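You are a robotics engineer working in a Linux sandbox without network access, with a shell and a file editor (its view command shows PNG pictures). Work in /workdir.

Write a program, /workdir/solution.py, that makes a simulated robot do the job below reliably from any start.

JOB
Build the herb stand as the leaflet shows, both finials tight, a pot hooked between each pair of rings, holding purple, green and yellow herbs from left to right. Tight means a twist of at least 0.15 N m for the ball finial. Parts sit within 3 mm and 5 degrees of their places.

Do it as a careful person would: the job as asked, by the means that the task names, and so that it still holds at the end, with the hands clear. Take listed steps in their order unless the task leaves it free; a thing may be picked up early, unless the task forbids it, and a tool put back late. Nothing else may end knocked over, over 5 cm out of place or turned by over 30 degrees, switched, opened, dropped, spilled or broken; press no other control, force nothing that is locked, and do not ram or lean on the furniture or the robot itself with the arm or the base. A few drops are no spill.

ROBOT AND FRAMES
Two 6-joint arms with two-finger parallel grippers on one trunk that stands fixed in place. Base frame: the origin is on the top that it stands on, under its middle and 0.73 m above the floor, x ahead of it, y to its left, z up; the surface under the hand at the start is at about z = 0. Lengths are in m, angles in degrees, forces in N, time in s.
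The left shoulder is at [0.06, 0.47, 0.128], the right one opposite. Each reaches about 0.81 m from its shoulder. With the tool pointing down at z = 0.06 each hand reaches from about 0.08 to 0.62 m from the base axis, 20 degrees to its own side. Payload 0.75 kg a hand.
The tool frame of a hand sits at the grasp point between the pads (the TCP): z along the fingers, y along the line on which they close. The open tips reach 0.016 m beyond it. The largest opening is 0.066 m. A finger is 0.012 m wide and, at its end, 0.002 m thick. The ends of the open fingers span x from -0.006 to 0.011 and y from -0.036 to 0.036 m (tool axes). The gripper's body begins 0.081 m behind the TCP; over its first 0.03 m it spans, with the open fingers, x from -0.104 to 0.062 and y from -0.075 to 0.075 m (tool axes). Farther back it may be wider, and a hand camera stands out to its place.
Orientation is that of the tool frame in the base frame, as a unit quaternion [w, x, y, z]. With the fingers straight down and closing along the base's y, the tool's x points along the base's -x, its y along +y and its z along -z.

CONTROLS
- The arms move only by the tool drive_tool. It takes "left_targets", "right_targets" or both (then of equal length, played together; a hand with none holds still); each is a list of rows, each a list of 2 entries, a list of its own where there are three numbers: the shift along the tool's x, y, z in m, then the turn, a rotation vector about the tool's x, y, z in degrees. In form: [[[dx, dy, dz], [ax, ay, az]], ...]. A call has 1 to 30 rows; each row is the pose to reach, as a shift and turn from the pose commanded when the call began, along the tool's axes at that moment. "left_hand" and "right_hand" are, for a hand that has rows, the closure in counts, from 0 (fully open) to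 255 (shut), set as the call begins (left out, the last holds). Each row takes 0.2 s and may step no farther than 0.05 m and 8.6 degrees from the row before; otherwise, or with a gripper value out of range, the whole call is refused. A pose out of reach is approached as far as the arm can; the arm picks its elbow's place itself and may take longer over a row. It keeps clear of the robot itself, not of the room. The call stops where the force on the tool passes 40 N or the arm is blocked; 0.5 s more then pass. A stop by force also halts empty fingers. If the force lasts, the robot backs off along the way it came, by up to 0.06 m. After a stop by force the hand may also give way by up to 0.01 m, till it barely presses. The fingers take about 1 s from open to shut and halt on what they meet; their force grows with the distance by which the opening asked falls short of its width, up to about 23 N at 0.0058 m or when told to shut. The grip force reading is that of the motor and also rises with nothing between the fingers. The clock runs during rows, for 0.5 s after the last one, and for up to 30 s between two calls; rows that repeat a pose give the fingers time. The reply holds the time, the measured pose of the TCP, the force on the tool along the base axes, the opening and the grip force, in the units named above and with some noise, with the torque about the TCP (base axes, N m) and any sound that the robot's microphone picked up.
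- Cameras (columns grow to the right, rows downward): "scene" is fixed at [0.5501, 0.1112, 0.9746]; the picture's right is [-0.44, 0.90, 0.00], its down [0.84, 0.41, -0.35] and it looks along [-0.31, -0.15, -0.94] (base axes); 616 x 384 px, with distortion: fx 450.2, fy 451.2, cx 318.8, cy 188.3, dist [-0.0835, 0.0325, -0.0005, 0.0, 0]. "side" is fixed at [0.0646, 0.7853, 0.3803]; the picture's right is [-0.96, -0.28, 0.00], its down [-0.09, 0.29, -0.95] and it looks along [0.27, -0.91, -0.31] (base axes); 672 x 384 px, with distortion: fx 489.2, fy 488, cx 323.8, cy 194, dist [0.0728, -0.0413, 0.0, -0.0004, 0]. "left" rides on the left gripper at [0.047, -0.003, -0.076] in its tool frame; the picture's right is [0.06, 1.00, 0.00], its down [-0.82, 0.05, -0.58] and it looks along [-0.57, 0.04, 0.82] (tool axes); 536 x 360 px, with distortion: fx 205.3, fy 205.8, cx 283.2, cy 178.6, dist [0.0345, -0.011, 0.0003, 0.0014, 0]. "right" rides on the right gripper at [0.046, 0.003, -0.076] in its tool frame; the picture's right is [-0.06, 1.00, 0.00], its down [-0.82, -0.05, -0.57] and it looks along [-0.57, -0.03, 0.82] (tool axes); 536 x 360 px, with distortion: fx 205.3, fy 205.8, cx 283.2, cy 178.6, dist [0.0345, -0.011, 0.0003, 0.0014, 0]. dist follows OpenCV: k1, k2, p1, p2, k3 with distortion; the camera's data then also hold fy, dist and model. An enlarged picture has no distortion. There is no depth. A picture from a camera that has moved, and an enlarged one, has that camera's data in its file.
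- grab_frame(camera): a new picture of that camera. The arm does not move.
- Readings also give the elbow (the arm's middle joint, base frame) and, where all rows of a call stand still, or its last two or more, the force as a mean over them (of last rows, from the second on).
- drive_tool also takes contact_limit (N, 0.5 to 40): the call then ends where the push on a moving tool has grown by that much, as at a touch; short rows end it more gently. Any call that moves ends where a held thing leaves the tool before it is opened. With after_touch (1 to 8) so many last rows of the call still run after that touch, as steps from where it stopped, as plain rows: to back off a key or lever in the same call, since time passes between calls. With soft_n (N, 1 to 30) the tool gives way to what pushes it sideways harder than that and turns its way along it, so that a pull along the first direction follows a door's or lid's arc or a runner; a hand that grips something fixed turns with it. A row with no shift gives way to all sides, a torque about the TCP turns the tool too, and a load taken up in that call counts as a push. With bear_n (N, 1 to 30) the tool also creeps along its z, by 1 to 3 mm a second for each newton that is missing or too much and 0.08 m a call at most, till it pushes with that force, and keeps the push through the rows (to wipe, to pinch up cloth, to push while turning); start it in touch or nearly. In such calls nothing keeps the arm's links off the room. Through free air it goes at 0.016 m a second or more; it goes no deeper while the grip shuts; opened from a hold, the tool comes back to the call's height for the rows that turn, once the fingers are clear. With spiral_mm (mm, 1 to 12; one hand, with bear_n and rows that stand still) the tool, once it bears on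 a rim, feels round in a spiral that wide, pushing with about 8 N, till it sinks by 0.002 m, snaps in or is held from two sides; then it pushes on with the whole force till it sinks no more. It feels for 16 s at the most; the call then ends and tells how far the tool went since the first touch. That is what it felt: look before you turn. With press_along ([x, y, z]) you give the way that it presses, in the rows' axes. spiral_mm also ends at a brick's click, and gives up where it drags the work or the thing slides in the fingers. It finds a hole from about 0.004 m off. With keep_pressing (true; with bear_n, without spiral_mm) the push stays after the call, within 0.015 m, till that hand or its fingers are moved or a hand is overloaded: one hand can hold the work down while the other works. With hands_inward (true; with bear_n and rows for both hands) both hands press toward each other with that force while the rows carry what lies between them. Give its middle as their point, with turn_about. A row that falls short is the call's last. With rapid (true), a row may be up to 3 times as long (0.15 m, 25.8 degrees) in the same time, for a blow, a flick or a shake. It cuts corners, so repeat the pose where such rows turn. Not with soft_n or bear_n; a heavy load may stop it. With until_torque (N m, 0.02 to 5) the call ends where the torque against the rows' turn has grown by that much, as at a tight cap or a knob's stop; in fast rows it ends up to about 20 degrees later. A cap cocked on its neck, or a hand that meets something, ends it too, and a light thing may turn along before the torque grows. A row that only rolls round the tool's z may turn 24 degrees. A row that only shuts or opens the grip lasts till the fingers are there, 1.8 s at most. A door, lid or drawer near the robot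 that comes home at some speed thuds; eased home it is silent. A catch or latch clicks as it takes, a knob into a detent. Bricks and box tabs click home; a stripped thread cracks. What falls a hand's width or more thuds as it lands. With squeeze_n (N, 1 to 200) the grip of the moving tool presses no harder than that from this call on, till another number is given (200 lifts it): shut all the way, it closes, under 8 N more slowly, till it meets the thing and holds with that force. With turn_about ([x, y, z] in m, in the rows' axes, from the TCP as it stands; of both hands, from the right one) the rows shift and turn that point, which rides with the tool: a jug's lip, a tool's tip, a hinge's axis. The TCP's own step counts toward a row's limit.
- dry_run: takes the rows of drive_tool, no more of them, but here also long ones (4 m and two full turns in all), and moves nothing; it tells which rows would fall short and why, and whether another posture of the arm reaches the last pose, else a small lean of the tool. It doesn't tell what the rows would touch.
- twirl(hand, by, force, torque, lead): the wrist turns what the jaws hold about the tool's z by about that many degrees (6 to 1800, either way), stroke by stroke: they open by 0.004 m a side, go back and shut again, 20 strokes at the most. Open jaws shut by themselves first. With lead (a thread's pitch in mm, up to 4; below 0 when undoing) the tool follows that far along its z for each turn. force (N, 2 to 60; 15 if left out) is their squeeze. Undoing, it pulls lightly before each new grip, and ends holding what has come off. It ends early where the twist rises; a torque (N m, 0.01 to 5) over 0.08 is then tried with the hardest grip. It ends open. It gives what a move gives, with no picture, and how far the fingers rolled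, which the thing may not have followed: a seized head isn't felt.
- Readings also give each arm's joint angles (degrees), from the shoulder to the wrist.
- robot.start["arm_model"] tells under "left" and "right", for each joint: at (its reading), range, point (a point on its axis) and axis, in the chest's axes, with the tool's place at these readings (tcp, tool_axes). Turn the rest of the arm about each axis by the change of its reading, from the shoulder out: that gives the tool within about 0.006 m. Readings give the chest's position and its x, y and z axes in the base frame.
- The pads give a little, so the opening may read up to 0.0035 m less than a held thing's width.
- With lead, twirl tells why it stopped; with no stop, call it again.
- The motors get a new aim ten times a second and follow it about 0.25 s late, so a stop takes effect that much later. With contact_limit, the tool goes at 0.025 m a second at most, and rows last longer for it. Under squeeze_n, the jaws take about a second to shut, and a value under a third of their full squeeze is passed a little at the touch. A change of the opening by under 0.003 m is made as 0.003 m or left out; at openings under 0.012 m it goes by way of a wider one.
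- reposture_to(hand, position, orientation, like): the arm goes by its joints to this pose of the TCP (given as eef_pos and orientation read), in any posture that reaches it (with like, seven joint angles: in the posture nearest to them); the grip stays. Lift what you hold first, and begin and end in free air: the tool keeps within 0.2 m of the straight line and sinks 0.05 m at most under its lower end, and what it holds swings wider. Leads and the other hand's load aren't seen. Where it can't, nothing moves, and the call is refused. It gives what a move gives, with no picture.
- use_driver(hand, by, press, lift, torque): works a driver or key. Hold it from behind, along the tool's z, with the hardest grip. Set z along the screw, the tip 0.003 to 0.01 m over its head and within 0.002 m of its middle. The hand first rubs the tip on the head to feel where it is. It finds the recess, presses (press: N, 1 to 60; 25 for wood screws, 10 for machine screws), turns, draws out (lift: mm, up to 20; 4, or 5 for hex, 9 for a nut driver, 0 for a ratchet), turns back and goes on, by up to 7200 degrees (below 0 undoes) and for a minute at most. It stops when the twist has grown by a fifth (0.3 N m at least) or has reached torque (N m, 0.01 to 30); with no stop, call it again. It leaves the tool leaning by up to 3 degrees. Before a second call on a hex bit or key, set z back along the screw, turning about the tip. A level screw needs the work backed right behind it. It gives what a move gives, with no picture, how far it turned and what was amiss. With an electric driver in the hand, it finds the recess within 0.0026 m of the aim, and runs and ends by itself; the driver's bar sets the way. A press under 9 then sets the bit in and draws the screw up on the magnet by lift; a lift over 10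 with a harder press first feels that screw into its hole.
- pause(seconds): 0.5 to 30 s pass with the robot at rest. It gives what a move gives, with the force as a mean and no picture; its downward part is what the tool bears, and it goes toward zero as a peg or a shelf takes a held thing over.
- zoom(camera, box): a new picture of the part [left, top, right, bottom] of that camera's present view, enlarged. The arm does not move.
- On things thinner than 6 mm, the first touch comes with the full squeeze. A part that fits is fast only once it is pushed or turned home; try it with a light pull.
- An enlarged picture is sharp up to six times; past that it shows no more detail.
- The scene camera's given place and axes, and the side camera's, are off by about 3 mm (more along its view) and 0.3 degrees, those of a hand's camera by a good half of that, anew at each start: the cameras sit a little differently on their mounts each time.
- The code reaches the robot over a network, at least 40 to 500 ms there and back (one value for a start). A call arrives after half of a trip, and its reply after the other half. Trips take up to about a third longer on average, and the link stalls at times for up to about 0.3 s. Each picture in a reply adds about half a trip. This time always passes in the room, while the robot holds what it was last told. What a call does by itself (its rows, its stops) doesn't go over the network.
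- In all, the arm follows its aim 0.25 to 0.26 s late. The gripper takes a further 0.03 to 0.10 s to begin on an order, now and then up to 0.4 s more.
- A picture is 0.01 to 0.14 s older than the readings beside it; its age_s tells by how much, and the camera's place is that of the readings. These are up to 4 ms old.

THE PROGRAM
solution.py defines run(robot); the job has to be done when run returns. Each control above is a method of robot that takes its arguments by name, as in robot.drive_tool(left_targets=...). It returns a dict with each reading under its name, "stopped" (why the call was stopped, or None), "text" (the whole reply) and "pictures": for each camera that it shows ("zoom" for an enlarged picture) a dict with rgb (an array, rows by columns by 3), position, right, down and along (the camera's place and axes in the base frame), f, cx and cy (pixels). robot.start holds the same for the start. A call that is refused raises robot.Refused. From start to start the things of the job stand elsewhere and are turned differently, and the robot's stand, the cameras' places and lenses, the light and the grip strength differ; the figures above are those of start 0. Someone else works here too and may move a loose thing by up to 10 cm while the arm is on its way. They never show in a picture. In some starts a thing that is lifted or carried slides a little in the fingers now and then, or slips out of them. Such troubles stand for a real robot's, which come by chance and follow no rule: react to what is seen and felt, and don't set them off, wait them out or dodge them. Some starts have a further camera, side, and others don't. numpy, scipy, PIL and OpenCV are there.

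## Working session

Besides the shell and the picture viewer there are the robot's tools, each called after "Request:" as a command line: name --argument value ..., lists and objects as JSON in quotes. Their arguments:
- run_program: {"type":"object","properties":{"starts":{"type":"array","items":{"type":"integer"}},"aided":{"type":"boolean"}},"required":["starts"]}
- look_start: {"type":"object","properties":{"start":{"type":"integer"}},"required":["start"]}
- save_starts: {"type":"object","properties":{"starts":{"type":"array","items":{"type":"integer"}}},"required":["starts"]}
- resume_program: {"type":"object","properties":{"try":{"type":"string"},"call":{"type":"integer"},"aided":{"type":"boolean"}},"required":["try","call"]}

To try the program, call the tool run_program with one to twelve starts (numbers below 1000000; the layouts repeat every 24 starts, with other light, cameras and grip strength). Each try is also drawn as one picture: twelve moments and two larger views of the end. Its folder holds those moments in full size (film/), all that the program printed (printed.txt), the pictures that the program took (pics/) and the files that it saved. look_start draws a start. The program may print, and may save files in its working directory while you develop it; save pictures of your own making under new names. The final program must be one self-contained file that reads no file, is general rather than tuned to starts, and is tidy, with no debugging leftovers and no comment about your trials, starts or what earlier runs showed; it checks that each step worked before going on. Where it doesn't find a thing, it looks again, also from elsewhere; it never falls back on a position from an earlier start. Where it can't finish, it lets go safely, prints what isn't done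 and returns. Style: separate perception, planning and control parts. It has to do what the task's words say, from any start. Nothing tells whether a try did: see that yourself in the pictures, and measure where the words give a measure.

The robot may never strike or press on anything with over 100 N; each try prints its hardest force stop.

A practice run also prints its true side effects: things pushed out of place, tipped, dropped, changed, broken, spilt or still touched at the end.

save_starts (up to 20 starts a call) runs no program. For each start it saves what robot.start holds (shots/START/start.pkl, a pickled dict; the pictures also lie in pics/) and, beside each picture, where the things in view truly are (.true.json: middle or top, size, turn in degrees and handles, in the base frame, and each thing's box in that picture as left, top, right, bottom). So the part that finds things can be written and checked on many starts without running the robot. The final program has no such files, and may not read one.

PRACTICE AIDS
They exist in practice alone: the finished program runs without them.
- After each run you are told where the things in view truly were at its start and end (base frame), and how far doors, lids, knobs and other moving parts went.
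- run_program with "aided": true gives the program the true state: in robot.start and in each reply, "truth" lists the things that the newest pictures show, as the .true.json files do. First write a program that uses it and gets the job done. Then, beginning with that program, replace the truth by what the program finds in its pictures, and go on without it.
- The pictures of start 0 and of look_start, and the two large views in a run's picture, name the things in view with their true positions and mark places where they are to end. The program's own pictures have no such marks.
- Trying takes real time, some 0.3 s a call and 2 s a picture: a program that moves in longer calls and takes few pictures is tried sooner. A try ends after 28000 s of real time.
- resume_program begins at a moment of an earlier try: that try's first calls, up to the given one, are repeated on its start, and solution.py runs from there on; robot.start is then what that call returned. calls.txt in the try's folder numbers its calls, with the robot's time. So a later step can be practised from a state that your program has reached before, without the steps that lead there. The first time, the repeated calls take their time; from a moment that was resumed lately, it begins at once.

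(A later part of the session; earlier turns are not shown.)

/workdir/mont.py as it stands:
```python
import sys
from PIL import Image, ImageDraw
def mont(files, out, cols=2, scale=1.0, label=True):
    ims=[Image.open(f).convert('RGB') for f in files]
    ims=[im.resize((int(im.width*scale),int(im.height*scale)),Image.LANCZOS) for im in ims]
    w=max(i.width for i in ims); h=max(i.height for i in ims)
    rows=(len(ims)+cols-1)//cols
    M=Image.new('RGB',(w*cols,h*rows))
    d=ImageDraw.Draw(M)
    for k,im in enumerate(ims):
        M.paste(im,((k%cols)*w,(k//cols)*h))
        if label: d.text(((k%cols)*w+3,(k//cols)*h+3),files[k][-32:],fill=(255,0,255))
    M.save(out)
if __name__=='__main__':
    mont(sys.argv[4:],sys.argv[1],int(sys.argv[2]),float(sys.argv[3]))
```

```bash
cd /workdir; cat src/c_fit.py src/e_kin.py
```

```text
# ======================================================================================
# Perception: pictures, and fitting the outlines of known shapes to them
# ======================================================================================

class Node:
    """A pose to be estimated: a hand, a camera or a thing, perhaps riding on another."""

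    def __init__(self, local, cov=None, parent=None, shape=None, name=""):
        self.local, self.cov, self.parent = local.copy(), cov, parent
        self.shape, self.name = shape, name

    @property
    def world(self):
        return self.local if self.parent is None else self.parent.world @ self.local

    def chain(self):
        return [self] + (self.parent.chain() if self.parent else [])


class View:
    """A picture together with the node of the camera that took it."""

    def __init__(self, picture, camera):
        self.rgb = np.asarray(picture["rgb"], np.float32)
        self.camera = camera
        self.f = np.array([picture["f"], picture.get("fy", picture["f"])], float)
        self.centre = np.array([picture["cx"], picture["cy"]], float) - PIXEL_CENTRE
        self.dist = np.array(picture.get("dist", np.zeros(5)), float)
        self.size = np.array(self.rgb.shape[1::-1], float)
        self.smooth = cv2.GaussianBlur(self.rgb, (0, 0), 0.6)

    def project(self, points):
        """Pixels of points in the world, and their depths."""
        p = apply(inverse(self.camera.world), points)
        depth = p[..., 2]
        xy = np.clip(p[..., :2] / np.maximum(depth, 1e-4)[..., None], -1.9, 1.9)
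        x, y = xy[..., 0], xy[..., 1]
        k1, k2, p1, p2, k3 = self.dist
        r2 = np.minimum(x * x + y * y, 3.2)
        gain = 1 + r2 * (k1 + r2 * (k2 + r2 * k3))
        bent = np.stack([x * gain + 2 * p1 * x * y + p2 * (r2 + 2 * x * x),
                         y * gain + p1 * (r2 + 2 * y * y) + 2 * p2 * x * y], -1)
        return bent * self.f + self.centre, depth

    def inside(self, pixels, margin=0.0):
        return np.all((pixels >= margin) & (pixels <= self.size - 1 - margin), axis=-1)

    def ray(self, pixel):
        """The direction in the world in which a pixel looks."""
        k = np.array([[self.f[0], 0, self.centre[0]], [0, self.f[1], self.centre[1]], [0, 0, 1]])
        xy = cv2.undistortPoints(np.array(pixel, float).reshape(-1, 1, 2), k, self.dist)[:, 0]
        rays = unit(np.c_[xy, np.ones(len(xy))]) @ self.camera.world[:3, :3].T
        return rays.reshape(np.shape(pixel)[:-1] + (3,))

    def sample(self, pixels, image=None):
        grid = np.asarray(pixels, np.float32)
        flat = grid.reshape(-1, 2)
        flat = np.concatenate([flat, np.zeros((-len(flat) % 512, 2), np.float32)]).reshape(-1, 512, 2)
        image = self.smooth if image is None else image
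        got = cv2.remap(image, flat, None, cv2.INTER_LINEAR, borderMode=cv2.BORDER_REPLICATE)
        return got.reshape((-1,) + image.shape[2:])[:grid.size // 2].reshape(grid.shape[:-1] + image.shape[2:])


def camera_pose(picture):
    axes = np.column_stack([picture["right"], picture["down"], picture["along"]])
    u, _, vt = np.linalg.svd(axes)
    return pose(picture["position"], u @ vt)


def cast(origin, rays, bodies):
    """Distance to, and tone of, the first thing that each ray meets."""
    best = np.full(len(rays), np.inf)
    tone = np.full(len(rays), PALE)
    for body in bodies:
        back = inverse(body.world)
        o, d = apply(back, origin), rays @ back[:3, :3].T
        shape = body.shape
        to = shape.centres - o
        along = d @ to.T
        near = (np.sum(to * to, 1) - along ** 2 < shape.radii ** 2) & (along > -shape.radii)
        for k in np.flatnonzero(near.any(0)):
            which = np.flatnonzero(near[:, k])
            planes = shape.solids[k].planes
            slope = d[which] @ planes[:, :3].T
            slope[np.abs(slope) < 1e-12] = 1e-12
            t = -(planes[:, :3] @ o + planes[:, 3]) / slope
            enter = np.where(slope < 0, t, -np.inf).max(1)
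            leave = np.where(slope > 0, t, np.inf).min(1)
            hit = (enter < leave) & (enter > 0) & (enter < best[which])
            best[which[hit]] = enter[hit]
            tone[which[hit]] = shape.solids[k].tone
    return best, tone


class Outline:
    """Points on the outlines that a view should show, with the contrast expected at each."""

    def __init__(self, view, bodies, watched, spacing=4.0, most=260):
        self.view = view
        eye = view.camera.world[:3, 3]
        found = [self._silhouette(body, eye, spacing, most) for body in watched]
        self.bodies = list(watched)
        self.owner = np.concatenate([np.full(len(f[0]), k) for k, f in enumerate(found)])
        self.points, self.outward, self.tone, self.source = (np.concatenate(a) for a in zip(*found))
        world, outward = self._world()
        reach = np.linalg.norm(world - eye, axis=1)
        step = outward * (reach * 1.5 / view.f[0])[:, None]
        n = len(world)
        rays = unit(np.concatenate([world - 0.25 * step, world + step, world + 2.2 * step]) - eye)
        depth, tone = cast(eye, rays, bodies)
        beyond = tone[n:2 * n]
        keep = (depth[:n] > reach - 0.006) & (tone[:n] == self.tone) & (depth[n:2 * n] > reach - 0.004)
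        keep &= (beyond == tone[2 * n:]) & (CONTRAST[self.tone, beyond] > 0)
        self.beyond = beyond
        self._select(keep)

    def _select(self, keep):
        for name in ("owner", "points", "outward", "tone", "beyond", "source"):
            setattr(self, name, getattr(self, name)[keep])

    def _silhouette(self, body, eye, spacing, most):
        shape, world = body.shape, body.world
        o = apply(inverse(world), eye)
        front = shape.planes[:, :3] @ o + shape.planes[:, 3] > 0
        edges = np.flatnonzero((front[shape.edge_faces[:, 0]] != front[shape.edge_faces[:, 1]]) & shape.edge_shown)
        a, b = shape.edge_ends[edges, 0], shape.edge_ends[edges, 1]
        near = np.maximum(np.minimum(np.linalg.norm(a - o, axis=1), np.linalg.norm(b - o, axis=1)), 0.05)
        near = np.minimum(near, np.maximum(np.linalg.norm((a + b) / 2 - o, axis=1), 0.05))
        count = np.linalg.norm(np.cross(b - a, unit((a + b) / 2 - o)), axis=1) / near * self.view.f[0] / spacing
        total = np.concatenate([[0], np.cumsum(np.minimum(count, 600))])
        marks = np.arange(0.5, total[-1])
        k = np.searchsorted(total, marks) - 1
        share = (marks - total[k]) / (total[k + 1] - total[k])
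        points = a[k] + (b - a)[k] * share[:, None]
        pixels, depth = self.view.project(apply(world, points))
        seen = np.flatnonzero((depth > 0.02) & self.view.inside(pixels, 3))
        seen = seen[np.linspace(0, len(seen) - 1, min(len(seen), most * shape.richness)).astype(int)]
        k, share, points = k[seen], share[seen], points[seen]
        solid = shape.edge_solid[edges[k]]
        outward = unit(np.cross(a[k] - o, b[k] - o))
        outward *= np.sign(np.sum(outward * (points - shape.centres[solid]), 1))[:, None]
        return points, outward, shape.tones[solid], np.c_[edges[k], share]

    def _world(self):
        points, outward = np.zeros_like(self.points), np.zeros_like(self.points)
        for k, body in enumerate(self.bodies):
            mine, world = self.owner == k, body.world
            points[mine] = apply(world, self.points[mine])
            outward[mine] = self.outward[mine] @ world[:3, :3].T
        return points, outward

    def linearise(self, free):
        """Pixels, normals, and how each point moves along its normal with each free node's twist."""
        world, outward = self._world()
        pixels, depth = self.view.project(world)
        eps = 1e-5
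        flow = np.stack([(self.view.project(world + eps * axis)[0] - pixels) / eps for axis in np.eye(3)], -1)
        along = np.cross(outward, world - self.view.camera.world[:3, 3])
        tangent = unit(np.einsum("nij,nj->ni", flow, along))
        normal = np.c_[tangent[:, 1], -tangent[:, 0]]
        normal *= np.sign(np.einsum("ni,nij,nj->n", normal, flow, outward))[:, None]
        gain = np.einsum("ni,nij->nj", normal, flow)
        jacobian = np.zeros((len(world), 6 * len(free)))
        carriers = self.view.camera.chain()
        for k, node in enumerate(free):
            moves = np.array([float(node in b.chain()) for b in self.bodies]) - float(node in carriers)
            t = node.world
            block = np.c_[gain @ t[:3, :3], np.cross(world - t[:3, 3], gain) @ t[:3, :3]]
            jacobian[:, 6 * k:6 * k + 6] = block * moves[self.owner][:, None]
        return pixels, normal, jacobian

    def profiles(self, pixels, normal, reach):
        """Along each normal, in half pixels: the slope of the colour, and how like an outline it is."""
        offsets = np.arange(-2 * reach - 2, 2 * reach + 3) * 0.5
        spots = pixels[:, None] + normal[:, None] * offsets[None, :, None]
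        side = np.c_[normal[:, 1], -normal[:, 0]][:, None] * 0.8
        colour = (self.view.sample(spots + side) + self.view.sample(spots - side)) / 2
        way = CONTRAST_WAY[self.tone, self.beyond]
        slope = np.einsum("nkc,nc->nk", colour[:, 3:-1] - colour[:, 1:-3], way)
        logs = np.log(colour + 14)
        jump = np.einsum("nkc,nc->nk", logs[:, 4:] - logs[:, :-4], way)
        either = EITHER_WAY[self.tone, self.beyond]
        slope[either], jump[either] = np.abs(slope[either]), np.abs(jump[either])
        like = np.clip(jump / (0.36 * CONTRAST[self.tone, self.beyond])[:, None], 0, 1.0)
        return slope, like * self.view.inside(spots[:, 2:-2], 1)


class Fit:
    """Adjusts the free nodes until the watched shapes' outlines lie on the edges in the views."""

    def __init__(self, views, bodies, free, watched=None):
        self.views, self.bodies, self.free = views, bodies, free
        self.watched = [b for b in (bodies if watched is None else watched) if b.shape.edge_shown.any()]
        self.start = [n.local.copy() for n in free]
        self.prior = np.zeros((6 * len(free),) * 2)
        for k, node in enumerate(free):
            self.prior[6 * k:6 * k + 6, 6 * k:6 * k + 6] = node.cov + 1e-14 * np.eye(6)
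        self.cov = self.prior
        self.matched, self.expected = {}, {}

    def _offset(self):
        return np.concatenate([twist_to(s, n.local) for s, n in zip(self.start, self.free)])

    def _move(self, step):
        for k, node in enumerate(self.free):
            node.local = nudge(node.local, step[6 * k:6 * k + 6])

    def _outlines(self, spacing):
        outlines = [Outline(v, self.bodies, self.watched, spacing) for v in self.views]
        return [o for o in outlines if len(o.points)]

    def search(self, width=1.0, reach=36, draws=1500):
        """A coarse random search within the prior, for a start that is many pixels off."""
        rng = np.random.default_rng(0)
        jacobians, likes = [], []
        for outline in self._outlines(7.0):
            pixels, normal, jacobian = outline.linearise(self.free)
            jacobians.append(jacobian)
            likes.append(outline.profiles(pixels, normal, reach)[1])
        if not jacobians:
            return self
        jacobian, like = np.concatenate(jacobians).astype(np.float32), np.concatenate(likes).astype(np.float32)
        rows = np.arange(len(like))[None] * like.shape[1]
        offset, precision = self._offset(), np.linalg.inv(self.prior)
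        mean, cov = np.zeros(len(offset)), self.prior * width ** 2
        for _ in range(7):
            blur = np.clip(0.3 * math.sqrt(np.median(np.sum(jacobian @ cov * jacobian, 1))), 0.7, 6)
            wide = cv2.dilate(like, np.ones((1, 2 * int(blur) + 1), np.uint8))
            wide = cv2.GaussianBlur(wide, (int(12 * blur) | 1, 1), 2 * blur)
            steps = mean + rng.standard_normal((draws, len(mean))) @ np.linalg.cholesky(cov + 1e-14 * np.eye(len(mean))).T
            steps[0] = mean
            index = np.clip(2 * (steps.astype(np.float32) @ jacobian.T + reach) + 0.5, 0, like.shape[1] - 1).astype(int)
            total = steps + offset
            score = wide.ravel()[rows + index].sum(1) - 0.7 * np.sum(total @ precision * total, 1)
            elite = steps[np.argsort(-score)[:draws // 30]]
            mean, cov = elite.mean(0), 1.5 * np.cov(elite.T) + 0.02 * cov
        self._move(mean)
        return self

    def refine(self, reaches=(6, 4, 3, 2)):
        precision = np.linalg.inv(self.prior)
        for round_, reach in enumerate(reaches):
            if round_ != len(reaches) - 1 or round_ == 0:
                outlines = self._outlines(4.0)
            if not outlines:
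                return self
            parts = [self._measure(o, reach) for o in outlines]
            jacobian, miss, trust = (np.concatenate(a) for a in zip(*parts))
            offset = self._offset()
            step = np.zeros(len(offset))
            for limit in np.geomspace(reach + 1, max(0.45 * reach, 1.2), 5):
                left = miss - jacobian @ step
                weight = trust * np.clip(1 - (left / limit) ** 2, 0, 1) ** 2 / EDGE_NOISE ** 2
                information = jacobian.T @ (jacobian * weight[:, None]) + precision
                step = np.linalg.solve(information, jacobian.T @ (weight * miss) - precision @ offset)
            self._move(step)
        self.cov = np.linalg.inv(information)
        self.left, self.trust, self.outlines = miss - jacobian @ step, trust, outlines
        good = (trust > 0.25) & (np.abs(self.left) < 1.2)
        owner = np.concatenate([o.owner for o in outlines])
        self.expected = {b: int(np.sum(owner == k)) for k, b in enumerate(self.watched)}
        self.matched = {b: int(np.sum(good[owner == k])) for k, b in enumerate(self.watched)}
        return self

    def _measure(self, outline, reach):
        pixels, normal, jacobian = outline.linearise(self.free)
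        slope, like = outline.profiles(pixels, normal, reach + 1)
        offsets = np.arange(-2 * reach - 2, 2 * reach + 3) * 0.5
        peak = np.zeros(slope.shape, bool)
        peak[:, 1:-1] = (slope[:, 1:-1] >= slope[:, :-2]) & (slope[:, 1:-1] > slope[:, 2:])
        merit = peak * like * np.sqrt(np.maximum(slope, 0)) * np.exp(-0.5 * (offsets / (reach + 1)) ** 2)
        k = np.clip(merit.argmax(1), 1, len(offsets) - 2)
        n = np.arange(len(k))
        before, at, after = slope[n, k - 1], slope[n, k], slope[n, k + 1]
        fine = np.clip(0.5 * (before - after) / np.minimum(before - 2 * at + after, -1e-6), -1, 1)
        return jacobian, offsets[k] + 0.5 * fine, like[n, k] * (merit[n, k] > 0)

    def share(self, bodies=None):
        """The part of the expected outline that was found."""
        bodies = self.watched if bodies is None else bodies
        expected = sum(self.expected.get(b, 0) for b in bodies)
        return sum(self.matched.get(b, 0) for b in bodies) / max(expected, 1)

    def cov_of(self, node):
        k = 6 * self.free.index(node)
        return self.cov[k:k + 6, k:k + 6]

    def undo(self):
        for node, start in zip(self.free, self.start):
            node.local = start.copy()

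# ======================================================================================
# Planning: the arms' kinematics
# ======================================================================================

def about_z(a):
    c, s, o = np.cos(a), np.sin(a), np.zeros_like(a)
    return np.stack([c, -s, o, s, c, o, o, o, o + 1], -1).reshape(np.shape(a) + (3, 3))


def about_y(a):
    c, s, o = np.cos(a), np.sin(a), np.zeros_like(a)
    return np.stack([c, o, s, o, o + 1, o, -s, o, c], -1).reshape(np.shape(a) + (3, 3))


class Kinematics:
    """One arm: waist, shoulder, elbow and a spherical wrist. Joint angles are in degrees."""

    USED = [0, 1, 3, 4, 5, 6]

    def __init__(self, model, chest):
        points = np.array(model["point"], float)
        upper = points[3] - points[1]
        self.shoulder = points[1] + np.array(chest, float)
        self.sense = float(np.sign(model["axis"][0][2]))
        self.upper = float(np.linalg.norm(upper))
        self.fore = float(np.linalg.norm(points[5] - points[3]))
        self.hand = float(np.linalg.norm(np.array(model["tcp"]) - points[5]))
        outward = about_z(self.sense * model["at"][0] * DEG) @ X
        self.crook = math.atan2(upper @ outward, upper[2]) - model["at"][1] * DEG
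        self.limits = np.array(model["range"], float)[self.USED]
        self.limits[2, 0] = self.crook / DEG + 10

    def links(self, q):
        """Elbow, wrist and tool pose for joint angles (one set or many)."""
        q = np.asarray(q, float) * DEG
        waist = about_z(self.sense * q[..., 0])
        elbow = self.shoulder + self.upper * (waist @ about_y(q[..., 1] + self.crook))[..., 2]
        forearm = waist @ about_y(q[..., 1] + q[..., 2])
        wrist = elbow + self.fore * forearm[..., 2]
        axes = forearm @ about_z(self.sense * q[..., 3]) @ about_y(q[..., 4]) @ about_z(self.sense * q[..., 5])
        tool = np.zeros(q.shape[:-1] + (4, 4))
        tool[..., :3, :3], tool[..., :3, 3], tool[..., 3, 3] = axes, wrist + self.hand * axes[..., 2], 1
        return elbow, wrist, tool

    def forward(self, q):
        return self.links(q)[2]

    def solve(self, tool):
        """Joint angles for tool poses, elbow up and wrist not flipped; see slack for whether they hold."""
        axes = tool[..., :3, :3]
        to = tool[..., :3, 3] - self.hand * axes[..., 2] - self.shoulder
        azimuth = np.arctan2(to[..., 1], to[..., 0])
        span = np.linalg.norm(to, axis=-1)
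        bend = np.arccos(np.clip((span ** 2 - self.upper ** 2 - self.fore ** 2) / (2 * self.upper * self.fore), -1, 1))
        lean = np.arccos(to[..., 2] / span) - np.arctan2(self.fore * np.sin(bend), self.upper + self.fore * np.cos(bend))
        w = np.swapaxes(about_z(azimuth) @ about_y(lean + bend), -1, -2) @ axes
        roll, pitch = np.arctan2(w[..., 1, 2], w[..., 0, 2]), np.arccos(np.clip(w[..., 2, 2], -1, 1))
        spin = np.arctan2(w[..., 2, 1], -w[..., 2, 0])
        return np.stack([self.sense * azimuth, lean - self.crook, bend + self.crook,
                         self.sense * roll, pitch, self.sense * spin], -1) / DEG

    def slack(self, q):
        """Degrees left to the nearest joint limit or to the straight wrist; below zero if past it."""
        room = np.minimum(q - self.limits[:, 0], self.limits[:, 1] - q).min(-1)
        return np.minimum(room, np.minimum(q[..., 4] - 15, 110 - np.abs(q[..., 3])))
```

```bash
cd /workdir; cat dev/geo.py dev/dims.json dev/fing.py dev/lib0.py; sed -n 1,40p dev/ba2.py
```

```text
import sys,pickle,json
for f in ('a_basics','b_solids','c_fit'): exec(open(f'/workdir/src/{f}.py').read())
D0=dict(fx=60,fy=175,fz=28,fb=10,fbev=1.5,sx=25,sy=145,sw=12.7,sz=55.5,sbev=.7,pw=22,lx=-40,lw=7.7,ll=50,lz=38,
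 hx=80,hy=225,hw=20,hz=33,nx=115,nw=11,nl=35,nz=18,by=44,bw=5,b0=-170,b1=-80,bz=18,Bx=-20,Bw=155,Bl=360,Bz=8,
 postw=7,postz=128,pbev=.7,colw=11,col0=52,col1=56,studr=4,studz=156,
 ew=12,eh=8,ey=145,barw=6,barh=6, rr=11,rh=8,rbar=6,ringr=8.3,ring0=14,ring1=72,ring2=100,
 plw=3,pll=43,plh=36)
def raw(D):
    g=type('G',(),D)
    S={}
    S['foot']=[(box(0,0,g.fx,g.fy,g.fb,g.fz,g.fbev),BROWN),(box(g.lx,0,g.lw,g.ll,g.fz-2,g.lz,g.sbev),BLACK)]
    for s in(1,-1):
        S['foot']+=[(box(g.sx,s*g.sy,g.pw,g.pw,g.fz-1,g.fz+.3),BLACK),(box(g.sx,s*g.sy,g.sw,g.sw,g.fz-2,g.sz,g.sbev),BLACK)]
    S['board']=[(box(g.Bx,0,g.Bw,g.Bl,g.Bz-.3,g.Bz),WHITE),(box(g.nx,0,g.nw,g.nl,7,g.nz),PINE)]
    for s in(1,-1):
        S['board']+=[(box(g.hx,s*g.hy,g.hw,g.hw,7,g.hz),PINE),(box((g.b0+g.b1)/2,s*g.by,(g.b1-g.b0)/2,g.bw,7,g.bz),PINE)]
    S['post']=[(box(0,0,g.postw,g.postw,0,g.postz,g.pbev),BLACK),(box(0,0,g.colw,g.colw,g.col0,g.col1),BLACK),(lathe([(g.studr,120),(g.studr,g.studz-1),(g.studr-1,g.studz)]),STEEL)]
    S['sq']=[(box(0,0,g.barw,134,-g.barh,g.barh),BLACK)]+[(box(0,s*g.ey,g.ew,g.ew,-g.eh,g.eh),BLACK) for s in(1,-1)]
    S['rnd']=[(lathe([(g.rbar,-136),(g.rbar,136)],1),BLACK)]+[(lathe([(g.rr,-g.rh),(g.rr,g.rh)],2,(0,s*g.ey,0)),BLACK) for s in(1,-1)]+[(lathe([(6,-2),(g.ringr,-.7),(g.ringr,.7),(6,2)],1,(0,s*r,0),16),BRASS) for s in(1,-1) for r in (g.ring0,g.ring1,g.ring2)]
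    S['plate']=[(box(0,0,g.plw,g.pll,0,g.plh,.6),BLACK)]
    return S
def shapes(D): return {k:Shape([Solid(p,t) for p,t in v],3 if k in('foot','board') else 1) for k,v in raw(D).items()}
TABLE=Shape([Solid(box(0,0,330,520,-5,0),PINE,False)])
def finger(s,gap=66):
    return Solid([[x,s*y,z] for x,y,z in [(-7,gap/2-1,17),(8,gap/2-1,17),(-7,gap/2+4,17),(8,gap/2+4,17),(-25,gap/2-1,-75),(25,gap/2-1,-75),(-25,gap/2+28,-60),(30,gap/2+28,-60),(18,gap/2+22,-30)]],UNKNOWN,False)
FING=Shape([finger(1),finger(-1)])
def scene(truth,S):
    T={t['name']:t for t in truth}
    f=np.array(T['herb stand foot']['centre'])*[1,1,0]
    B=[Node(pose(f),shape=S['foot'],name='foot'),Node(pose(f),shape=S['board'],name='board'),Node(pose(f+[-.02,0,0]),shape=TABLE,name='table')]
    B+=[Node(pose(f+[.08,s*.225,.008]),spread([1,1,.01],[.3,.3,1]),shape=S['post'],name='post') for s in(1,-1)]
    B+=[Node(pose(f+[-.096,0,.026]),spread([1,1,.3],[.1,1,.2]),shape=S['sq'],name='sq'),Node(pose(f+[-.154,0,.024],turn(Y,-11)),spread([1,1,.3],[.1,5,.2]),shape=S['rnd'],name='rnd'),Node(pose(f+[.115,0,.008]),spread([.5,.5,.01],[.1,1,.5]),shape=S['plate'],name='plate')]
    for t in truth:
        if any(w in t['name'] for w in('pot','bunch','finial')):
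            r=max(t['size'][:2])*500 if not t['tilt'] else 24
            B.append(Node(pose([*t['centre'][:2],0]),shape=Shape([Solid(lathe([(r,8),(r,t['foot_top_z'][1]*1000)],sides=8),UNKNOWN,False)]),name='x'))
    return B
def draw(fit,k=0,scale=1):
    v=fit.views[k]; im=cv2.resize((255*(v.rgb/255)**.7).astype(np.uint8),None,fx=scale,fy=scale,interpolation=cv2.INTER_CUBIC)
    n=0
    for o in getattr(fit,'outlines',[]):
        m=len(o.points)
        if o.view is v:
            px=v.project(o._world()[0])[0]
            for p,l,t in zip(px,fit.left[n:n+m],fit.trust[n:n+m]):
                c=(0,255,0) if (t>.25 and abs(l)<1.2) else (255,0,0)
                cv2.circle(im,tuple(np.round(((p+.5)*scale-.5)*8).astype(int)),8,c,-1,cv2.LINE_AA,3)
        n+=m
    return im
{"fx": 60.04, "fy": 175, "fz": 28.2, "fb": 8.27, "fbev": 2.48, "sx": 25.02, "sy": 145.05, "sw": 12.56, "sz": 56.08, "sbev": 0.44, "pw": 22.01, "lx": -37.53, "lw": 7.07, "ll": 49.89, "lz": 39.44, "hx": 80, "hy": 225, "hw": 19.9, "hz": 33.0, "nx": 115, "nw": 12.34, "nl": 34.74, "nz": 19.86, "by": 44.08, "bw": 5.07, "b0": -169.56, "b1": -80.04, "bz": 17.76, "Bx": -20, "Bw": 154.82, "Bl": 360, "Bz": 8, "postw": 7.01, "postz": 128.99, "pbev": 0.51, "colw": 11.39, "col0": 52.45, "col1": 55.94, "studr": 3.86, "studz": 156, "ew": 11.91, "eh": 7.82, "ey": 145, "barw": 6.04, "barh": 7.21, "rr": 10.94, "rh": 8.03, "rbar": 5.88, "ringr": 7.78, "ring0": 13.95, "ring1": 73.92, "ring2": 102.05, "plw": 2.96, "pll": 42.87, "plh": 36}exec(open('/workdir/dev/geo.py').read())
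from PIL import Image
np.set_printoptions(linewidth=200,suppress=True,precision=2)
def tool(rep,h):
    q=rep[h+'_orientation']; return pose(rep[h+'_eef_pos'],Rotation.from_quat([*q[1:],q[0]]).as_matrix())
Ms={h:[] for h in HANDS}; P=[]
for s in list(range(12))+[24,25,26,27]:
    dd=pickle.load(open(f'shots/{s}/start.pkl','rb'))
    for h in HANDS: Ms[h].append(inverse(tool(dd,h))@camera_pose(dd['pictures'][h])); P.append(((s,h),[(dd['pictures'][h],dd[h+'_finger_gap']*1000)]))
M={h:nudge(Ms[h][0],np.mean([twist_to(Ms[h][0],m) for m in Ms[h]],0)) for h in HANDS}
for h in HANDS: print(h,M[h][:3,3]*1000,Rotation.from_matrix(M[h][:3,:3]).as_rotvec(degrees=True))
d=pickle.load(open('runs/007_start24/log.pkl','rb'))
for h in HANDS:
    E=[e for e in d['log'] if e['kind']=='pic' and e['cam']==h and 12<e['n']<36 and e['rep'][h+'_finger_gap']>.005]
    P.append((('g24',h),[(e['pic'],e['rep'][h+'_finger_gap']*1000) for e in E]))
F=dict(xa=7.3,xb=-1.5,ya=-.3,yb=0,t=1.5,xc=-24,yc=6,xk=19,yk=24)
def fraw(F,gap):
    g=type('G',(),F)
    pts=np.array([(g.xa,g.ya,19.5),(g.xa,g.ya+g.t,19.5),(g.xb,g.ya,19.5),(g.xb,g.ya+g.t,19.5),(g.xc,g.yc,-46),(g.xc+1,g.yc+10,-46),(g.xk,7.5,-36),(g.xk,g.yk,-36)])
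    return [(pts+[0,gap/2,0])*[1,s,1] for s in(1,-1)]
def fshape(F,gap):
    occ=[np.r_[lathe([(11.5,4),(11.5,27)],1,(21.5,0,-56),10),box(2,18,28,10,-74,-58)]+[0,gap/2,0]]
    return Shape([Solid(p,BLACK) for p in fraw(F,gap)]+[Solid(occ[0]*[1,s,1],UNKNOWN,False) for s in(1,-1)])
names=list(F); est={}
ax=np.diag([1.3,1.3,3.5,.2,.2,.2])**2*np.diag([1e-6]*3+[DEG**2]*3)
for it in range(8):
    H=np.zeros((9,9));g=np.zeros(9);sh=[];ims=[]
    for key,pics in P:
        h=key[1]; cam=Node(est.get(key,M[h]),ax); A=np.zeros((15,15));bb=np.zeros(15)
        for pic,gap in pics:
            fn=Node(np.eye(4),shape=fshape(F,gap)); v=View(pic,cam); l0=cam.local.copy()
            fit=Fit([v],[fn],[cam])
            if key not in est: fit.search()
            fit.refine((6,4,3)); 
            if key not in est: est[key]=cam.local.copy()
            cam.local=est[key].copy(); sh.append(fit.share())
            if len(ims)<2 or (key[0]=='g24' and 'dist' in pic): ims.append(draw(fit))
            o=fit.outlines[0]; px,nrm,J=o.linearise([cam]); _,miss,trust=fit._measure(o,4); w0,_=o._world()
            ed=o.source[:,0].astype(int); t=o.source[:,1][:,None]; ends=np.concatenate([s.ends+8*k for k,s in enumerate(fn.shape.solids)])[ed]
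            Jd=np.zeros((len(px),9))
            for j,n in enumerate(names):
                F1=dict(F);F1[n]+=1; dv=np.concatenate(fraw(F1,gap))-np.concatenate(fraw(F,gap))
                dp=(dv[ends[:,0]]*(1-t)+dv[ends[:,1]]*t)*1e-5
                Jd[:,j]=np.sum((v.project(w0+dp)[0]-px)*nrm,1)*100
            J=np.c_[J,Jd]; w=trust*np.clip(1-(miss/4)**2,0,1)**2*2
            A+=J.T@(J*w[:,None]); bb+=J.T@(w*miss)
        pr=np.linalg.inv(ax); A[:6,:6]+=pr; bb[:6]-=pr@twist_to(M[h],est[key])
        Ai=np.linalg.inv(A[:6,:6]); H+=A[6:,6:]-A[6:,:6]@Ai@A[:6,6:]; g+=bb[6:]-A[6:,:6]@Ai@bb[:6]
        est[key,'lin']=(Ai,bb[:6],A[:6,6:])
    st=np.linalg.solve(H+np.eye(9)*.5,g)
    for key,_ in P:
        Ai,b6,A6=est[key,'lin']; est[key]=nudge(est[key],Ai@(b6-A6@st))
    for n,s in zip(names,st): F[n]=round(float(F[n]+s),2)
print(F,np.mean(sh),np.min(sh))
tw=np.array([twist_to(M[k[1]],est[k])*[1e3,1e3,1e3,57,57,57] for k,_ in P]); print(tw.mean(0),tw.std(0))
for k in [(24,'left'),('g24','left'),(24,'right'),('g24','right'),(5,'left'),(5,'right'),(2,'left'),(2,'right')]: print(k,(est[k][:3,3]-M[k[1]][:3,3])*1000,twist_to(M[k[1]],est[k])[3:]*57)
Image.fromarray(np.concatenate([np.concatenate(ims[i:i+3],1) for i in (0,3)])).save('v/m.png')
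import numpy as np, pickle, time, os
from scipy.spatial.transform import Rotation as Rot
def qmat(q): return Rot.from_quat([q[1],q[2],q[3],q[0]]).as_matrix()
def pose(R,p):
    T=np.eye(4); T[:3,:3]=R; T[:3,3]=p; return T
DOWN=np.diag([-1.,1,-1])
def ori(yaw=0,pitch=0,roll=0):
    return Rot.from_euler('ZYX',[yaw,pitch,roll],degrees=True).as_matrix()@DOWN
class Bot:
    def __init__(s,robot):
        s.r=robot; s.last=robot.start; s.log=[]; s.n=0
        s.cmd={h:s.read(h) for h in('left','right')}
    def read(s,h): return pose(qmat(s.last[h+'_orientation']),s.last[h+'_eef_pos'])
    def rows(s,h,T,n):
        D=np.linalg.inv(s.cmd[h])@T
        rv=Rot.from_matrix(D[:3,:3]).as_rotvec(degrees=True)
        return [[list(map(float,D[:3,3]*(i+1)/n)),list(map(float,rv*(i+1)/n))] for i in range(n)]
    def go(s,step=0.03,hold=0,**kw):
        T={h:kw.pop(h) for h in('left','right') if h in kw}
        n=1
        for h in T:
            D=np.linalg.inv(s.cmd[h])@T[h]
            n=max(n,int(np.ceil(np.linalg.norm(D[:3,3])/step)),int(np.ceil(np.degrees(Rot.from_matrix(D[:3,:3]).magnitude())/8)))
        for h in T:
            rows=s.rows(h,T[h],n); kw[h+'_targets']=rows+[rows[-1]]*hold
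        s.last=s.r.drive_tool(**kw); s.n+=1
        for h in T: s.cmd[h]=T[h].copy()
        if s.last['stopped']: print('STOP',s.last['stopped'])
        s.log.append(dict(kind='move',n=s.n,cmd={h:s.cmd[h].copy() for h in s.cmd},rep={k:v for k,v in s.last.items() if k!='pictures'}))
        return s.last
    def shot(s,cam,box=None,tag=''):
        r=s.r.zoom(camera=cam,box=[float(b) for b in box]) if box is not None else s.r.grab_frame(camera=cam); s.n+=1
        p=r['pictures']['zoom' if box is not None else cam]
        s.log.append(dict(kind='pic',n=s.n,cam=cam,tag=tag,pic=p,truth=r.get('truth'),cmd={h:s.cmd[h].copy() for h in s.cmd},rep={k:v for k,v in s.last.items() if k!='pictures'}))
        return p
    def zoom_at(s,cam,P,z=6,ref=None,tag=''):
        p=ref or s.r.start['pictures'][cam]
        d=np.array(P)-p['position']; x=d@p['right']/(d@p['along']); y=d@p['down']/(d@p['along'])
        k=p.get('dist',[0]*5); r2=x*x+y*y; g=1+k[0]*r2+k[1]*r2*r2
        u=p['cx']+p['f']*x*g; v=p['cy']+p['f']*y*g
        H,W=p['rgb'].shape[:2]; w=W/z/2; h=H/z/2
        u=np.clip(u,w,W-w); v=np.clip(v,h,H-h)
        return s.shot(cam,[u-w,v-h,u+w,v+h],tag)
    def save(s):
        pickle.dump(dict(start=s.r.start,log=s.log),open('log.pkl','wb'))
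exec(open('/workdir/dev/geo.py').read())
from PIL import Image
def tool(rep,h):
    q=rep[h+'_orientation']; return pose(rep[h+'_eef_pos'],Rotation.from_quat([*q[1:],q[0]]).as_matrix())
S=shapes(json.load(open('dev/dims.json'))); est=pickle.load(open('dev/est.pkl','rb'))
D=dict(p0=21.5,p1=27,pr=28,pz=60,pin=25,hw=10,s0=28,s1=31,sb=6,t1=47,tc=3,lz=68,lx=50,lb=61,
  f0=10.5,f1=8.5,b1=12.5,b2=14,b3=12.8,b4=8,c0=14.5,c1=19,cz=48,g0=18,g1=20,g2=19,g3=11)
def raw2(D):
    g=type('G',(),D); R={}
    ext=lambda pts:np.array([(x,s*g.hw,z) for x,z in pts for s in(1,-1)])
    R['pot']=[(lathe([(g.p0,0),(g.p1,g.pz-2.5)]),STEEL),(lathe([(g.pr,g.pz-2.5),(g.pr,g.pz)],sides=32),RIM),(lathe([(g.pin,g.pz-1),(g.pin,g.pz+.05)],sides=32),HOLLOW),
      (ext([(g.s0,g.sb),(g.s1,g.sb),(g.s1,79),(g.s0,82-g.tc)]),STEEL),(ext([(g.s0,82-g.tc),(g.s0+g.tc,82),(g.t1-g.tc,82),(g.t1,82-g.tc),(37,78.5)]),STEEL),
      (ext([(g.t1,82-g.tc),(g.t1-3,79),(g.t1-3,g.lz),(g.t1,g.lz)]),STEEL),(ext([(g.t1-3,g.lz),(g.t1,g.lz),(g.lx,g.lb+1),(g.lx-2,g.lb)]),STEEL)]
    R['fin']=[(lathe([(g.f0,0),(g.f1,13)]),BLACK),(lathe([(8,12),(g.b1,17),(g.b2,23),(g.b3,29.5),(g.b4,35),(1,37)]),BLACK)]
    R['herb']=[(lathe([(g.c0,0),(g.c1,g.cz)]),BLACK),(lathe([(g.g0,50),(g.g1,65),(g.g2,83),(g.g3,97),(2,102)],sides=12),BLACK)]
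    return R
def initial(t):
    c=np.array(t['centre']); yaw=t['yaw']
    if 'pot' in t['name']:
        R=turn(Z,yaw+90); return 'pot',[pose(c*[1,1,0]-R@[.011,0,0]+[0,0,.008],R)],spread([1,1,.01],[.01,.01,2])
    k,h=('fin',.0185) if 'finial' in t['name'] else ('herb',.0515)
    if not t['tilt']: return k,[pose(c-[0,0,h]*np.ones(3))],spread([1,1,.01],.01)
    out=[]
    for a in range(0,360,15):
        R=turn(Z,a)@turn(Y,t['tilt']); out.append(pose(c-R@[0,0,h],R))
    return k,out,spread([.3,1,1],[5,1,.01])
names=list(D); W={}
for r in ['006_start24','006_start5','006_start2','005_start24']:
    d=pickle.load(open(f'runs/{r}/log.pkl','rb')); B=[b for b in scene(d['start']['truth'],S) if b.name!='x']; vs=[]
    for e in d['log']:
        if e['kind']!='pic': continue
        if e['cam'] in HANDS:
            hand=Node(est[r,e['n']]); cam=Node(inverse(tool(e['rep'],e['cam']))@camera_pose(e['pic']),parent=hand); vs.append((View(e['pic'],cam),[Node(np.eye(4),parent=hand,shape=FING)]))
        else:
            n0=[x['n'] for x in d['log'] if x['kind']=='pic' and x['cam']==e['cam']][0]; vs.append((View(e['pic'],Node(est[r,n0])),[]))
    things=[]
    for t in d['start']['truth']:
        if any(w in t['name'] for w in('pot','bunch','finial')):
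            k,P,cov=initial(t); n=Node(P[0],cov,name=k); n.cands=P; n.t=t; things.append(n)
    W[r]=(B,vs,things)
```

View /workdir/start0/pics/000_scene.png

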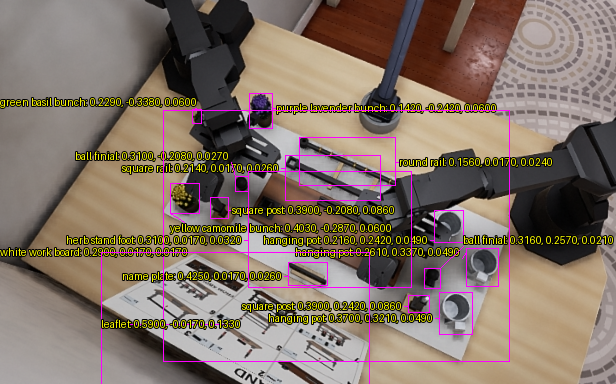

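```bash
cd /workdir; ls v shots shots/0 shots/0/pics runs/006_start5 runs/006_start5/pics | head -150; cat dev/kin1.py; python3 -c "
import pickle
s=pickle.load(open('shots/0/start.pkl','rb'))
print(s.keys())
print(s['arm_model'])
"
```

```text
runs/006_start5:
calls.txt
film
film.png
log.pkl
pics
printed.txt
solution.py

runs/006_start5/pics:
000_left.json
000_left.png
000_right.json
000_right.png
000_scene.json
000_scene.png
000_side.json
000_side.png
002_scene.json
002_scene.png
003_zoom.json
003_zoom.png
004_zoom.json
004_zoom.png
005_zoom.json
005_zoom.png
006_zoom.json
006_zoom.png
007_zoom.json
007_zoom.png
008_zoom.json
008_zoom.png
009_zoom.json
009_zoom.png
010_zoom.json
010_zoom.png
011_zoom.json
011_zoom.png
012_zoom.json
012_zoom.png
013_zoom.json
013_zoom.png
014_zoom.json
014_zoom.png
015_zoom.json
015_zoom.png
016_zoom.json
016_zoom.png
017_zoom.json
017_zoom.png
018_zoom.json
018_zoom.png
021_left.json
021_left.png
023_left.json
023_left.png
025_left.json
025_left.png
027_left.json
027_left.png
030_left.json
030_left.png
032_left.json
032_left.png
034_left.json
034_left.png
037_left.json
037_left.png
039_left.json
039_left.png
042_left.json
042_left.png
044_left.json
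044_left.png
046_left.json
046_left.png
049_left.json
049_left.png
051_left.json
051_left.png
053_left.json
053_left.png
056_left.json
056_left.png
058_left.json
058_left.png
060_left.json
060_left.png
063_left.json
063_left.png
065_left.json
065_left.png
067_left.json
067_left.png
070_left.json
070_left.png
074_right.json
074_right.png
076_right.json
076_right.png
079_right.json
079_right.png
081_right.json
081_right.png
083_right.json
083_right.png
086_right.json
086_right.png
088_right.json
088_right.png
090_right.json
090_right.png
093_right.json
093_right.png
095_right.json
095_right.png
097_right.json
097_right.png
100_right.json
100_right.png
102_right.json
102_right.png
104_right.json
104_right.png
107_right.json
107_right.png
109_right.json
109_right.png
112_right.json
112_right.png
114_right.json
114_right.png
116_right.json
116_right.png
119_right.json
119_right.png
121_right.json
121_right.png
124_right.json
124_right.png

shots:
0
1
10
11
2
24
25
26
exec(open('/workdir/dev/geo.py').read())
np.set_printoptions(linewidth=200,suppress=True,precision=2)
est=pickle.load(open('dev/est.pkl','rb'))
def tool(rep,h):
    q=rep[h+'_orientation']; return pose(rep[h+'_eef_pos'],Rotation.from_quat([*q[1:],q[0]]).as_matrix())
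J6=[0,1,3,4,5,6]
def fk(m,q,chest):
    T=pose(chest); ax=[];pt=[]
    for j in J6:
        a=unit(m['axis'][j]); p=np.array(m['point'][j]); ax.append(T[:3,:3]@a); pt.append(apply(T,p))
        R=turn(a,q[j]-m['at'][j]); T=T@pose(p-R@p,R)
    u,_,vt=np.linalg.svd(np.array(m['tool_axes']).T)
    return T@pose(m['tcp'],u@vt),np.array(ax),np.array(pt)
for r in ['006_start24','006_start5','006_start2']:
    d=pickle.load(open(f'runs/{r}/log.pkl','rb'))
    for h in HANDS:
        m=d['start']['arm_model'][h]; A=[];b=[];Q=[];E=[];fe=[];ce=[]
        qp=None;dq=[]
        for e in d['log']:
            if e['kind']=='move':
                q=np.array(e['rep'][h+'_joint angles']); last=(q-qp)[J6] if qp is not None else np.zeros(6); qp=q
            if e['kind']!='pic' or e['cam']!=h: continue
            T=tool(e['rep'],h); F,ax,pt=fk(m,q,e['rep']['chest position']); fe.append(twist_to(T,F)); ce.append(twist_to(e['cmd'][h],T))
            Jq=np.r_[(np.cross(ax,T[:3,3]-pt)@T[:3,:3]).T,(ax@T[:3,:3]).T]
            tw=twist_to(T,est[(r,e['n'])]); E.append((Jq,tw)); Q.append(q[J6]); dq.append(last)
            W=np.diag([1e3]*3+[300]*3)
            A.append(W@np.c_[Jq*DEG,np.eye(6)[:,:3]*MM,np.r_[T[:3,:3].T,np.zeros((3,3))]*MM]); b.append(W@tw)
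        A=np.concatenate(A);b=np.concatenate(b)
        x=np.linalg.solve(A.T@A+np.diag([.1]*6+[.3]*3+[1]*3),A.T@b)
        print(r,h,'dq',x[:6],'cam',x[6:9],'base',x[9:],'res',(b-A@x).reshape(-1,6).std(0)/[1,1,1,5.2,5.2,5.2],'fkerr',np.abs(fe).max(0)*[1e3,1e3,1e3,57,57,57])
        print('    cmd err rms',np.sqrt(np.median(np.square(ce),0))*[1e3,1e3,1e3,57,57,57])
        if r=='006_start5':
          for (Jq,tw),q,l in zip(E,Q,dq):
            tw=tw.copy(); tw[:3]-=x[6:9]*MM
            print('   ',np.linalg.solve(Jq,tw)/DEG,np.round(q),np.round(l))
dict_keys(['stopped', 'text', 't', 'left_eef_pos', 'left_orientation', 'left_ft_force', 'left_torque', 'left_finger_gap', 'left_finger_force', 'left_joint angles', 'left_elbow', 'right_eef_pos', 'right_orientation', 'right_ft_force', 'right_torque', 'right_finger_gap', 'right_finger_force', 'right_joint angles', 'right_elbow', 'chest position', 'chest axes', 'pictures', 'arm_model'])
{'left': {'at': [51.42, 13.16, 0.0, 73.64, 0.01, 94.15, 51.07], 'range': [[-175.0, 175.0], [-104.0, 70.0], [0.0, 0.0], [2.0, 178.0], [-175.0, 175.0], [-105.0, 126.0], [-175.0, 175.0]], 'point': [[0.06, 0.47, -0.048], [0.06, 0.47, 0.0], [0.06, 0.47, 0.0], [0.1387, 0.3713, 0.2786], [0.2633, 0.2152, 0.2898], [0.3255, 0.1371, 0.2954], [0.3244, 0.1385, 0.1906]], 'axis': [[0.0, 0.0, -1.0], [0.7818, 0.6236, 0.0], [0.0, 0.0, 0.0], [0.7818, 0.6236, 0.0], [-0.6226, 0.7806, -0.0559], [0.7818, 0.6236, -0.0001], [0.0104, -0.0129, 0.9999]], 'slides': [False, False, False, False, False, False, False], 'tcp': [0.3235, 0.1397, 0.0956], 'tool_axes': [[-0.9999, 0.0053, 0.0097], [0.0054, 0.9999, 0.0128], [-0.0096, 0.0129, -0.9999]]}, 'right': {'at': [50.99, 10.61, 0.0, 77.11, -0.01, 93.19, 50.59], 'range': [[-175.0, 175.0], [-104.0, 70.0], [0.0, 0.0], [2.0, 178.0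], [-175.0, 175.0], [-105.0, 126.0], [-175.0, 175.0]], 'point': [[0.06, -0.47, -0.048], [0.06, -0.47, 0.0], [0.06, -0.47, 0.0], [0.1316, -0.3816, 0.2839], [0.2574, -0.2263, 0.2919], [0.3203, -0.1487, 0.2959], [0.3193, -0.15, 0.1911]], 'axis': [[0.0, 0.0, 1.0], [-0.777, 0.6295, 0.0], [0.0, 0.0, 0.0], [-0.777, 0.6295, 0.0], [0.629, 0.7764, 0.0397], [-0.777, 0.6295, -0.0001], [-0.0099, -0.0124, -0.9999]], 'slides': [False, False, False, False, False, False, False], 'tcp': [0.3184, -0.1512, 0.0961], 'tool_axes': [[-0.9999, -0.0061, 0.0092], [-0.0062, 0.9999, -0.0124], [-0.0091, -0.0124, -0.9999]]}}
```

```bash
cd /workdir; ls v | head -50; python3 mont.py m.png 3 1 runs/006_start5/pics/0{21,30,39,49,58,67}_left.png runs/006_start5/pics/{074,088,102}_right.png runs/006_start5/pics/{109,116,124}_right.png; python3 - <<'E'
import json,glob
for s in range(12):
    t=json.load(open(glob.glob(f'/workdir/shots/{s}/pics/*scene*.true.json')[0]))
    t=t if isinstance(t,list) else t.get('things',t)
    if s==0: print(t[0])
    T={x['name']:x for x in t}
    f=T['herb stand foot']['centre']
    print(s,'foot',f[:2],[ (x['name'].split()[0][:3]+x['name'].split()[-1][:3],round((x['centre'][0]-f[0])*1000),round((x['centre'][1]-f[1])*1000),round(x['yaw']),round(x['tilt'] or 0)) for x in t if any(w in x['name'] for w in('pot','bunch','finial'))])
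E
```

```text
f00.png
f01.png
f02.png
f03.png
f04.png
f05.png
f06.png
f07.png
f08.png
f09.png
f10.png
f11.png
f12.png
f13.png
f14.png
f15.png
f16.png
f17.png
f18.png
f19.png
f20.png
f21.png
m.png
m2.png
sc0.png
sc1.png
sc10.png
sc11.png
sc2.png
sc24.png
sc25.png
sc26.png
sc27.png
sc3.png
sc4.png
sc5.png
sc6.png
sc7.png
sc8.png
sc9.png
{'name': 'name plate', 'centre': [0.425, 0.017, 0.026], 'size': [0.086, 0.006, 0.036], 'yaw': -90.0, 'tilt': 0, 'foot_top_z': [0.008, 0.044], 'box': [288, 262, 327, 285]}
0 foot [0.31, 0.017] [('hanpot', 60, 304, -69, 0), ('purbun', -168, -259, 77, 0), ('yelbun', 93, -304, -136, 0), ('hanpot', -49, 320, -90, 0), ('grebun', -81, -355, -76, 0), ('hanpot', -94, 225, -90, 0), ('balfin', 6, 240, 81, 87), ('balfin', 0, -225, -90, 0)]
1 foot [0.26, -0.033] [('hanpot', 56, 314, 31, 0), ('purbun', -66, -343, -176, 0), ('yelbun', 74, -349, 61, 0), ('hanpot', -49, 320, -90, 0), ('grebun', -163, -264, -82, 0), ('hanpot', -94, 225, -90, 0), ('balfin', 0, 225, -90, 0), ('balfin', 0, -225, -90, 0)]
2 foot [0.36, -0.033] [('hanpot', 72, 331, -104, 0), ('purbun', 92, -306, 145, 0), ('yelbun', -100, -239, 80, 0), ('hanpot', -41, 323, -132, 0), ('grebun', -133, -352, -140, 0), ('hanpot', -94, 225, -90, 0), ('balfin', 20, 236, 5, 87), ('balfin', 0, -225, -90, 0)]
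3 foot [0.31, -0.033] [('hanpot', 66, 320, -90, 0), ('purbun', -165, -321, -89, 0), ('yelbun', 120, -324, -52, 0), ('hanpot', -49, 320, -90, 0), ('grebun', -173, -248, 159, 0), ('hanpot', -94, 225, -90, 0), ('balfin', 0, 225, -90, 0), ('balfin', -12, -242, -80, 87)]
4 foot [0.31, 0.017] [('hanpot', 66, 320, -90, 0), ('purbun', -73, -297, 2, 0), ('yelbun', 87, -320, -90, 0), ('hanpot', -62, 331, -147, 0), ('grebun', 19, -354, 9, 0), ('hanpot', -94, 225, -90, 0), ('balfin', 0, 225, -90, 0), ('balfin', -8, -224, 151, 87)]
5 foot [0.31, 0.017] [('hanpot', 66, 320, -90, 0), ('purbun', -5, -339, -173, 0), ('yelbun', 111, -331, -49, 0), ('hanpot', -49, 320, -90, 0), ('grebun', -142, -355, -108, 0), ('hanpot', -94, 225, -90, 0), ('balfin', 0, 225, -90, 0), ('balfin', 0, -225, -90, 0)]
6 foot [0.26, -0.033] [('hanpot', 66, 320, -90, 0), ('purbun', 234, -308, 82, 88), ('yelbun', -39, -454, -179, 88), ('hanpot', -49, 320, -90, 0), ('grebun', -57, -235, 120, 0), ('hanpot', -94, 225, -90, 0), ('balfin', 0, 225, -90, 0), ('balfin', 0, -225, -90, 0)]
7 foot [0.31, 0.017] [('hanpot', 64, 301, 25, 0), ('purbun', 128, -300, 9, 0), ('yelbun', -104, -304, -158, 0), ('hanpot', -49, 320, -90, 0), ('grebun', -275, -289, -85, 88), ('hanpot', -94, 225, -90, 0), ('balfin', 0, 225, -90, 0), ('balfin', 0, -225, -90, 0)]
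8 foot [0.36, 0.017] [('hanpot', 66, 320, -90, 0), ('purbun', 114, -304, 179, 0), ('yelbun', 102, -442, -175, 88), ('hanpot', -62, 309, 88, 0), ('grebun', -80, -331, -170, 0), ('hanpot', -94, 225, -90, 0), ('balfin', 0, 225, -90, 0), ('balfin', 0, -225, -90, 0)]
9 foot [0.26, 0.017] [('hanpot', 44, 320, -172, 0), ('purbun', -138, -357, 59, 0), ('yelbun', 8, -358, -126, 0), ('hanpot', -49, 320, -90, 0), ('grebun', -151, -262, 45, 0), ('hanpot', -94, 225, -90, 0), ('balfin', 0, 225, -90, 0), ('balfin', -7, -237, 12, 87)]
10 foot [0.31, 0.017] [('hanpot', 66, 320, -90, 0), ('purbun', -126, -248, -101, 0), ('yelbun', -144, -332, 138, 0), ('hanpot', -33, 331, -178, 0), ('grebun', 130, -311, -128, 0), ('hanpot', -94, 225, -90, 0), ('balfin', 0, 225, -90, 0), ('balfin', 0, -225, -90, 0)]
11 foot [0.26, 0.017] [('hanpot', 66, 320, -90, 0), ('purbun', -6, -447, -159, 88), ('yelbun', 22, -301, 50, 0), ('hanpot', -49, 320, -90, 0), ('grebun', -144, -277, 71, 0), ('hanpot', -94, 225, -90, 0), ('balfin', 13, 233, 113, 87), ('balfin', 0, -225, -90, 0)]
```

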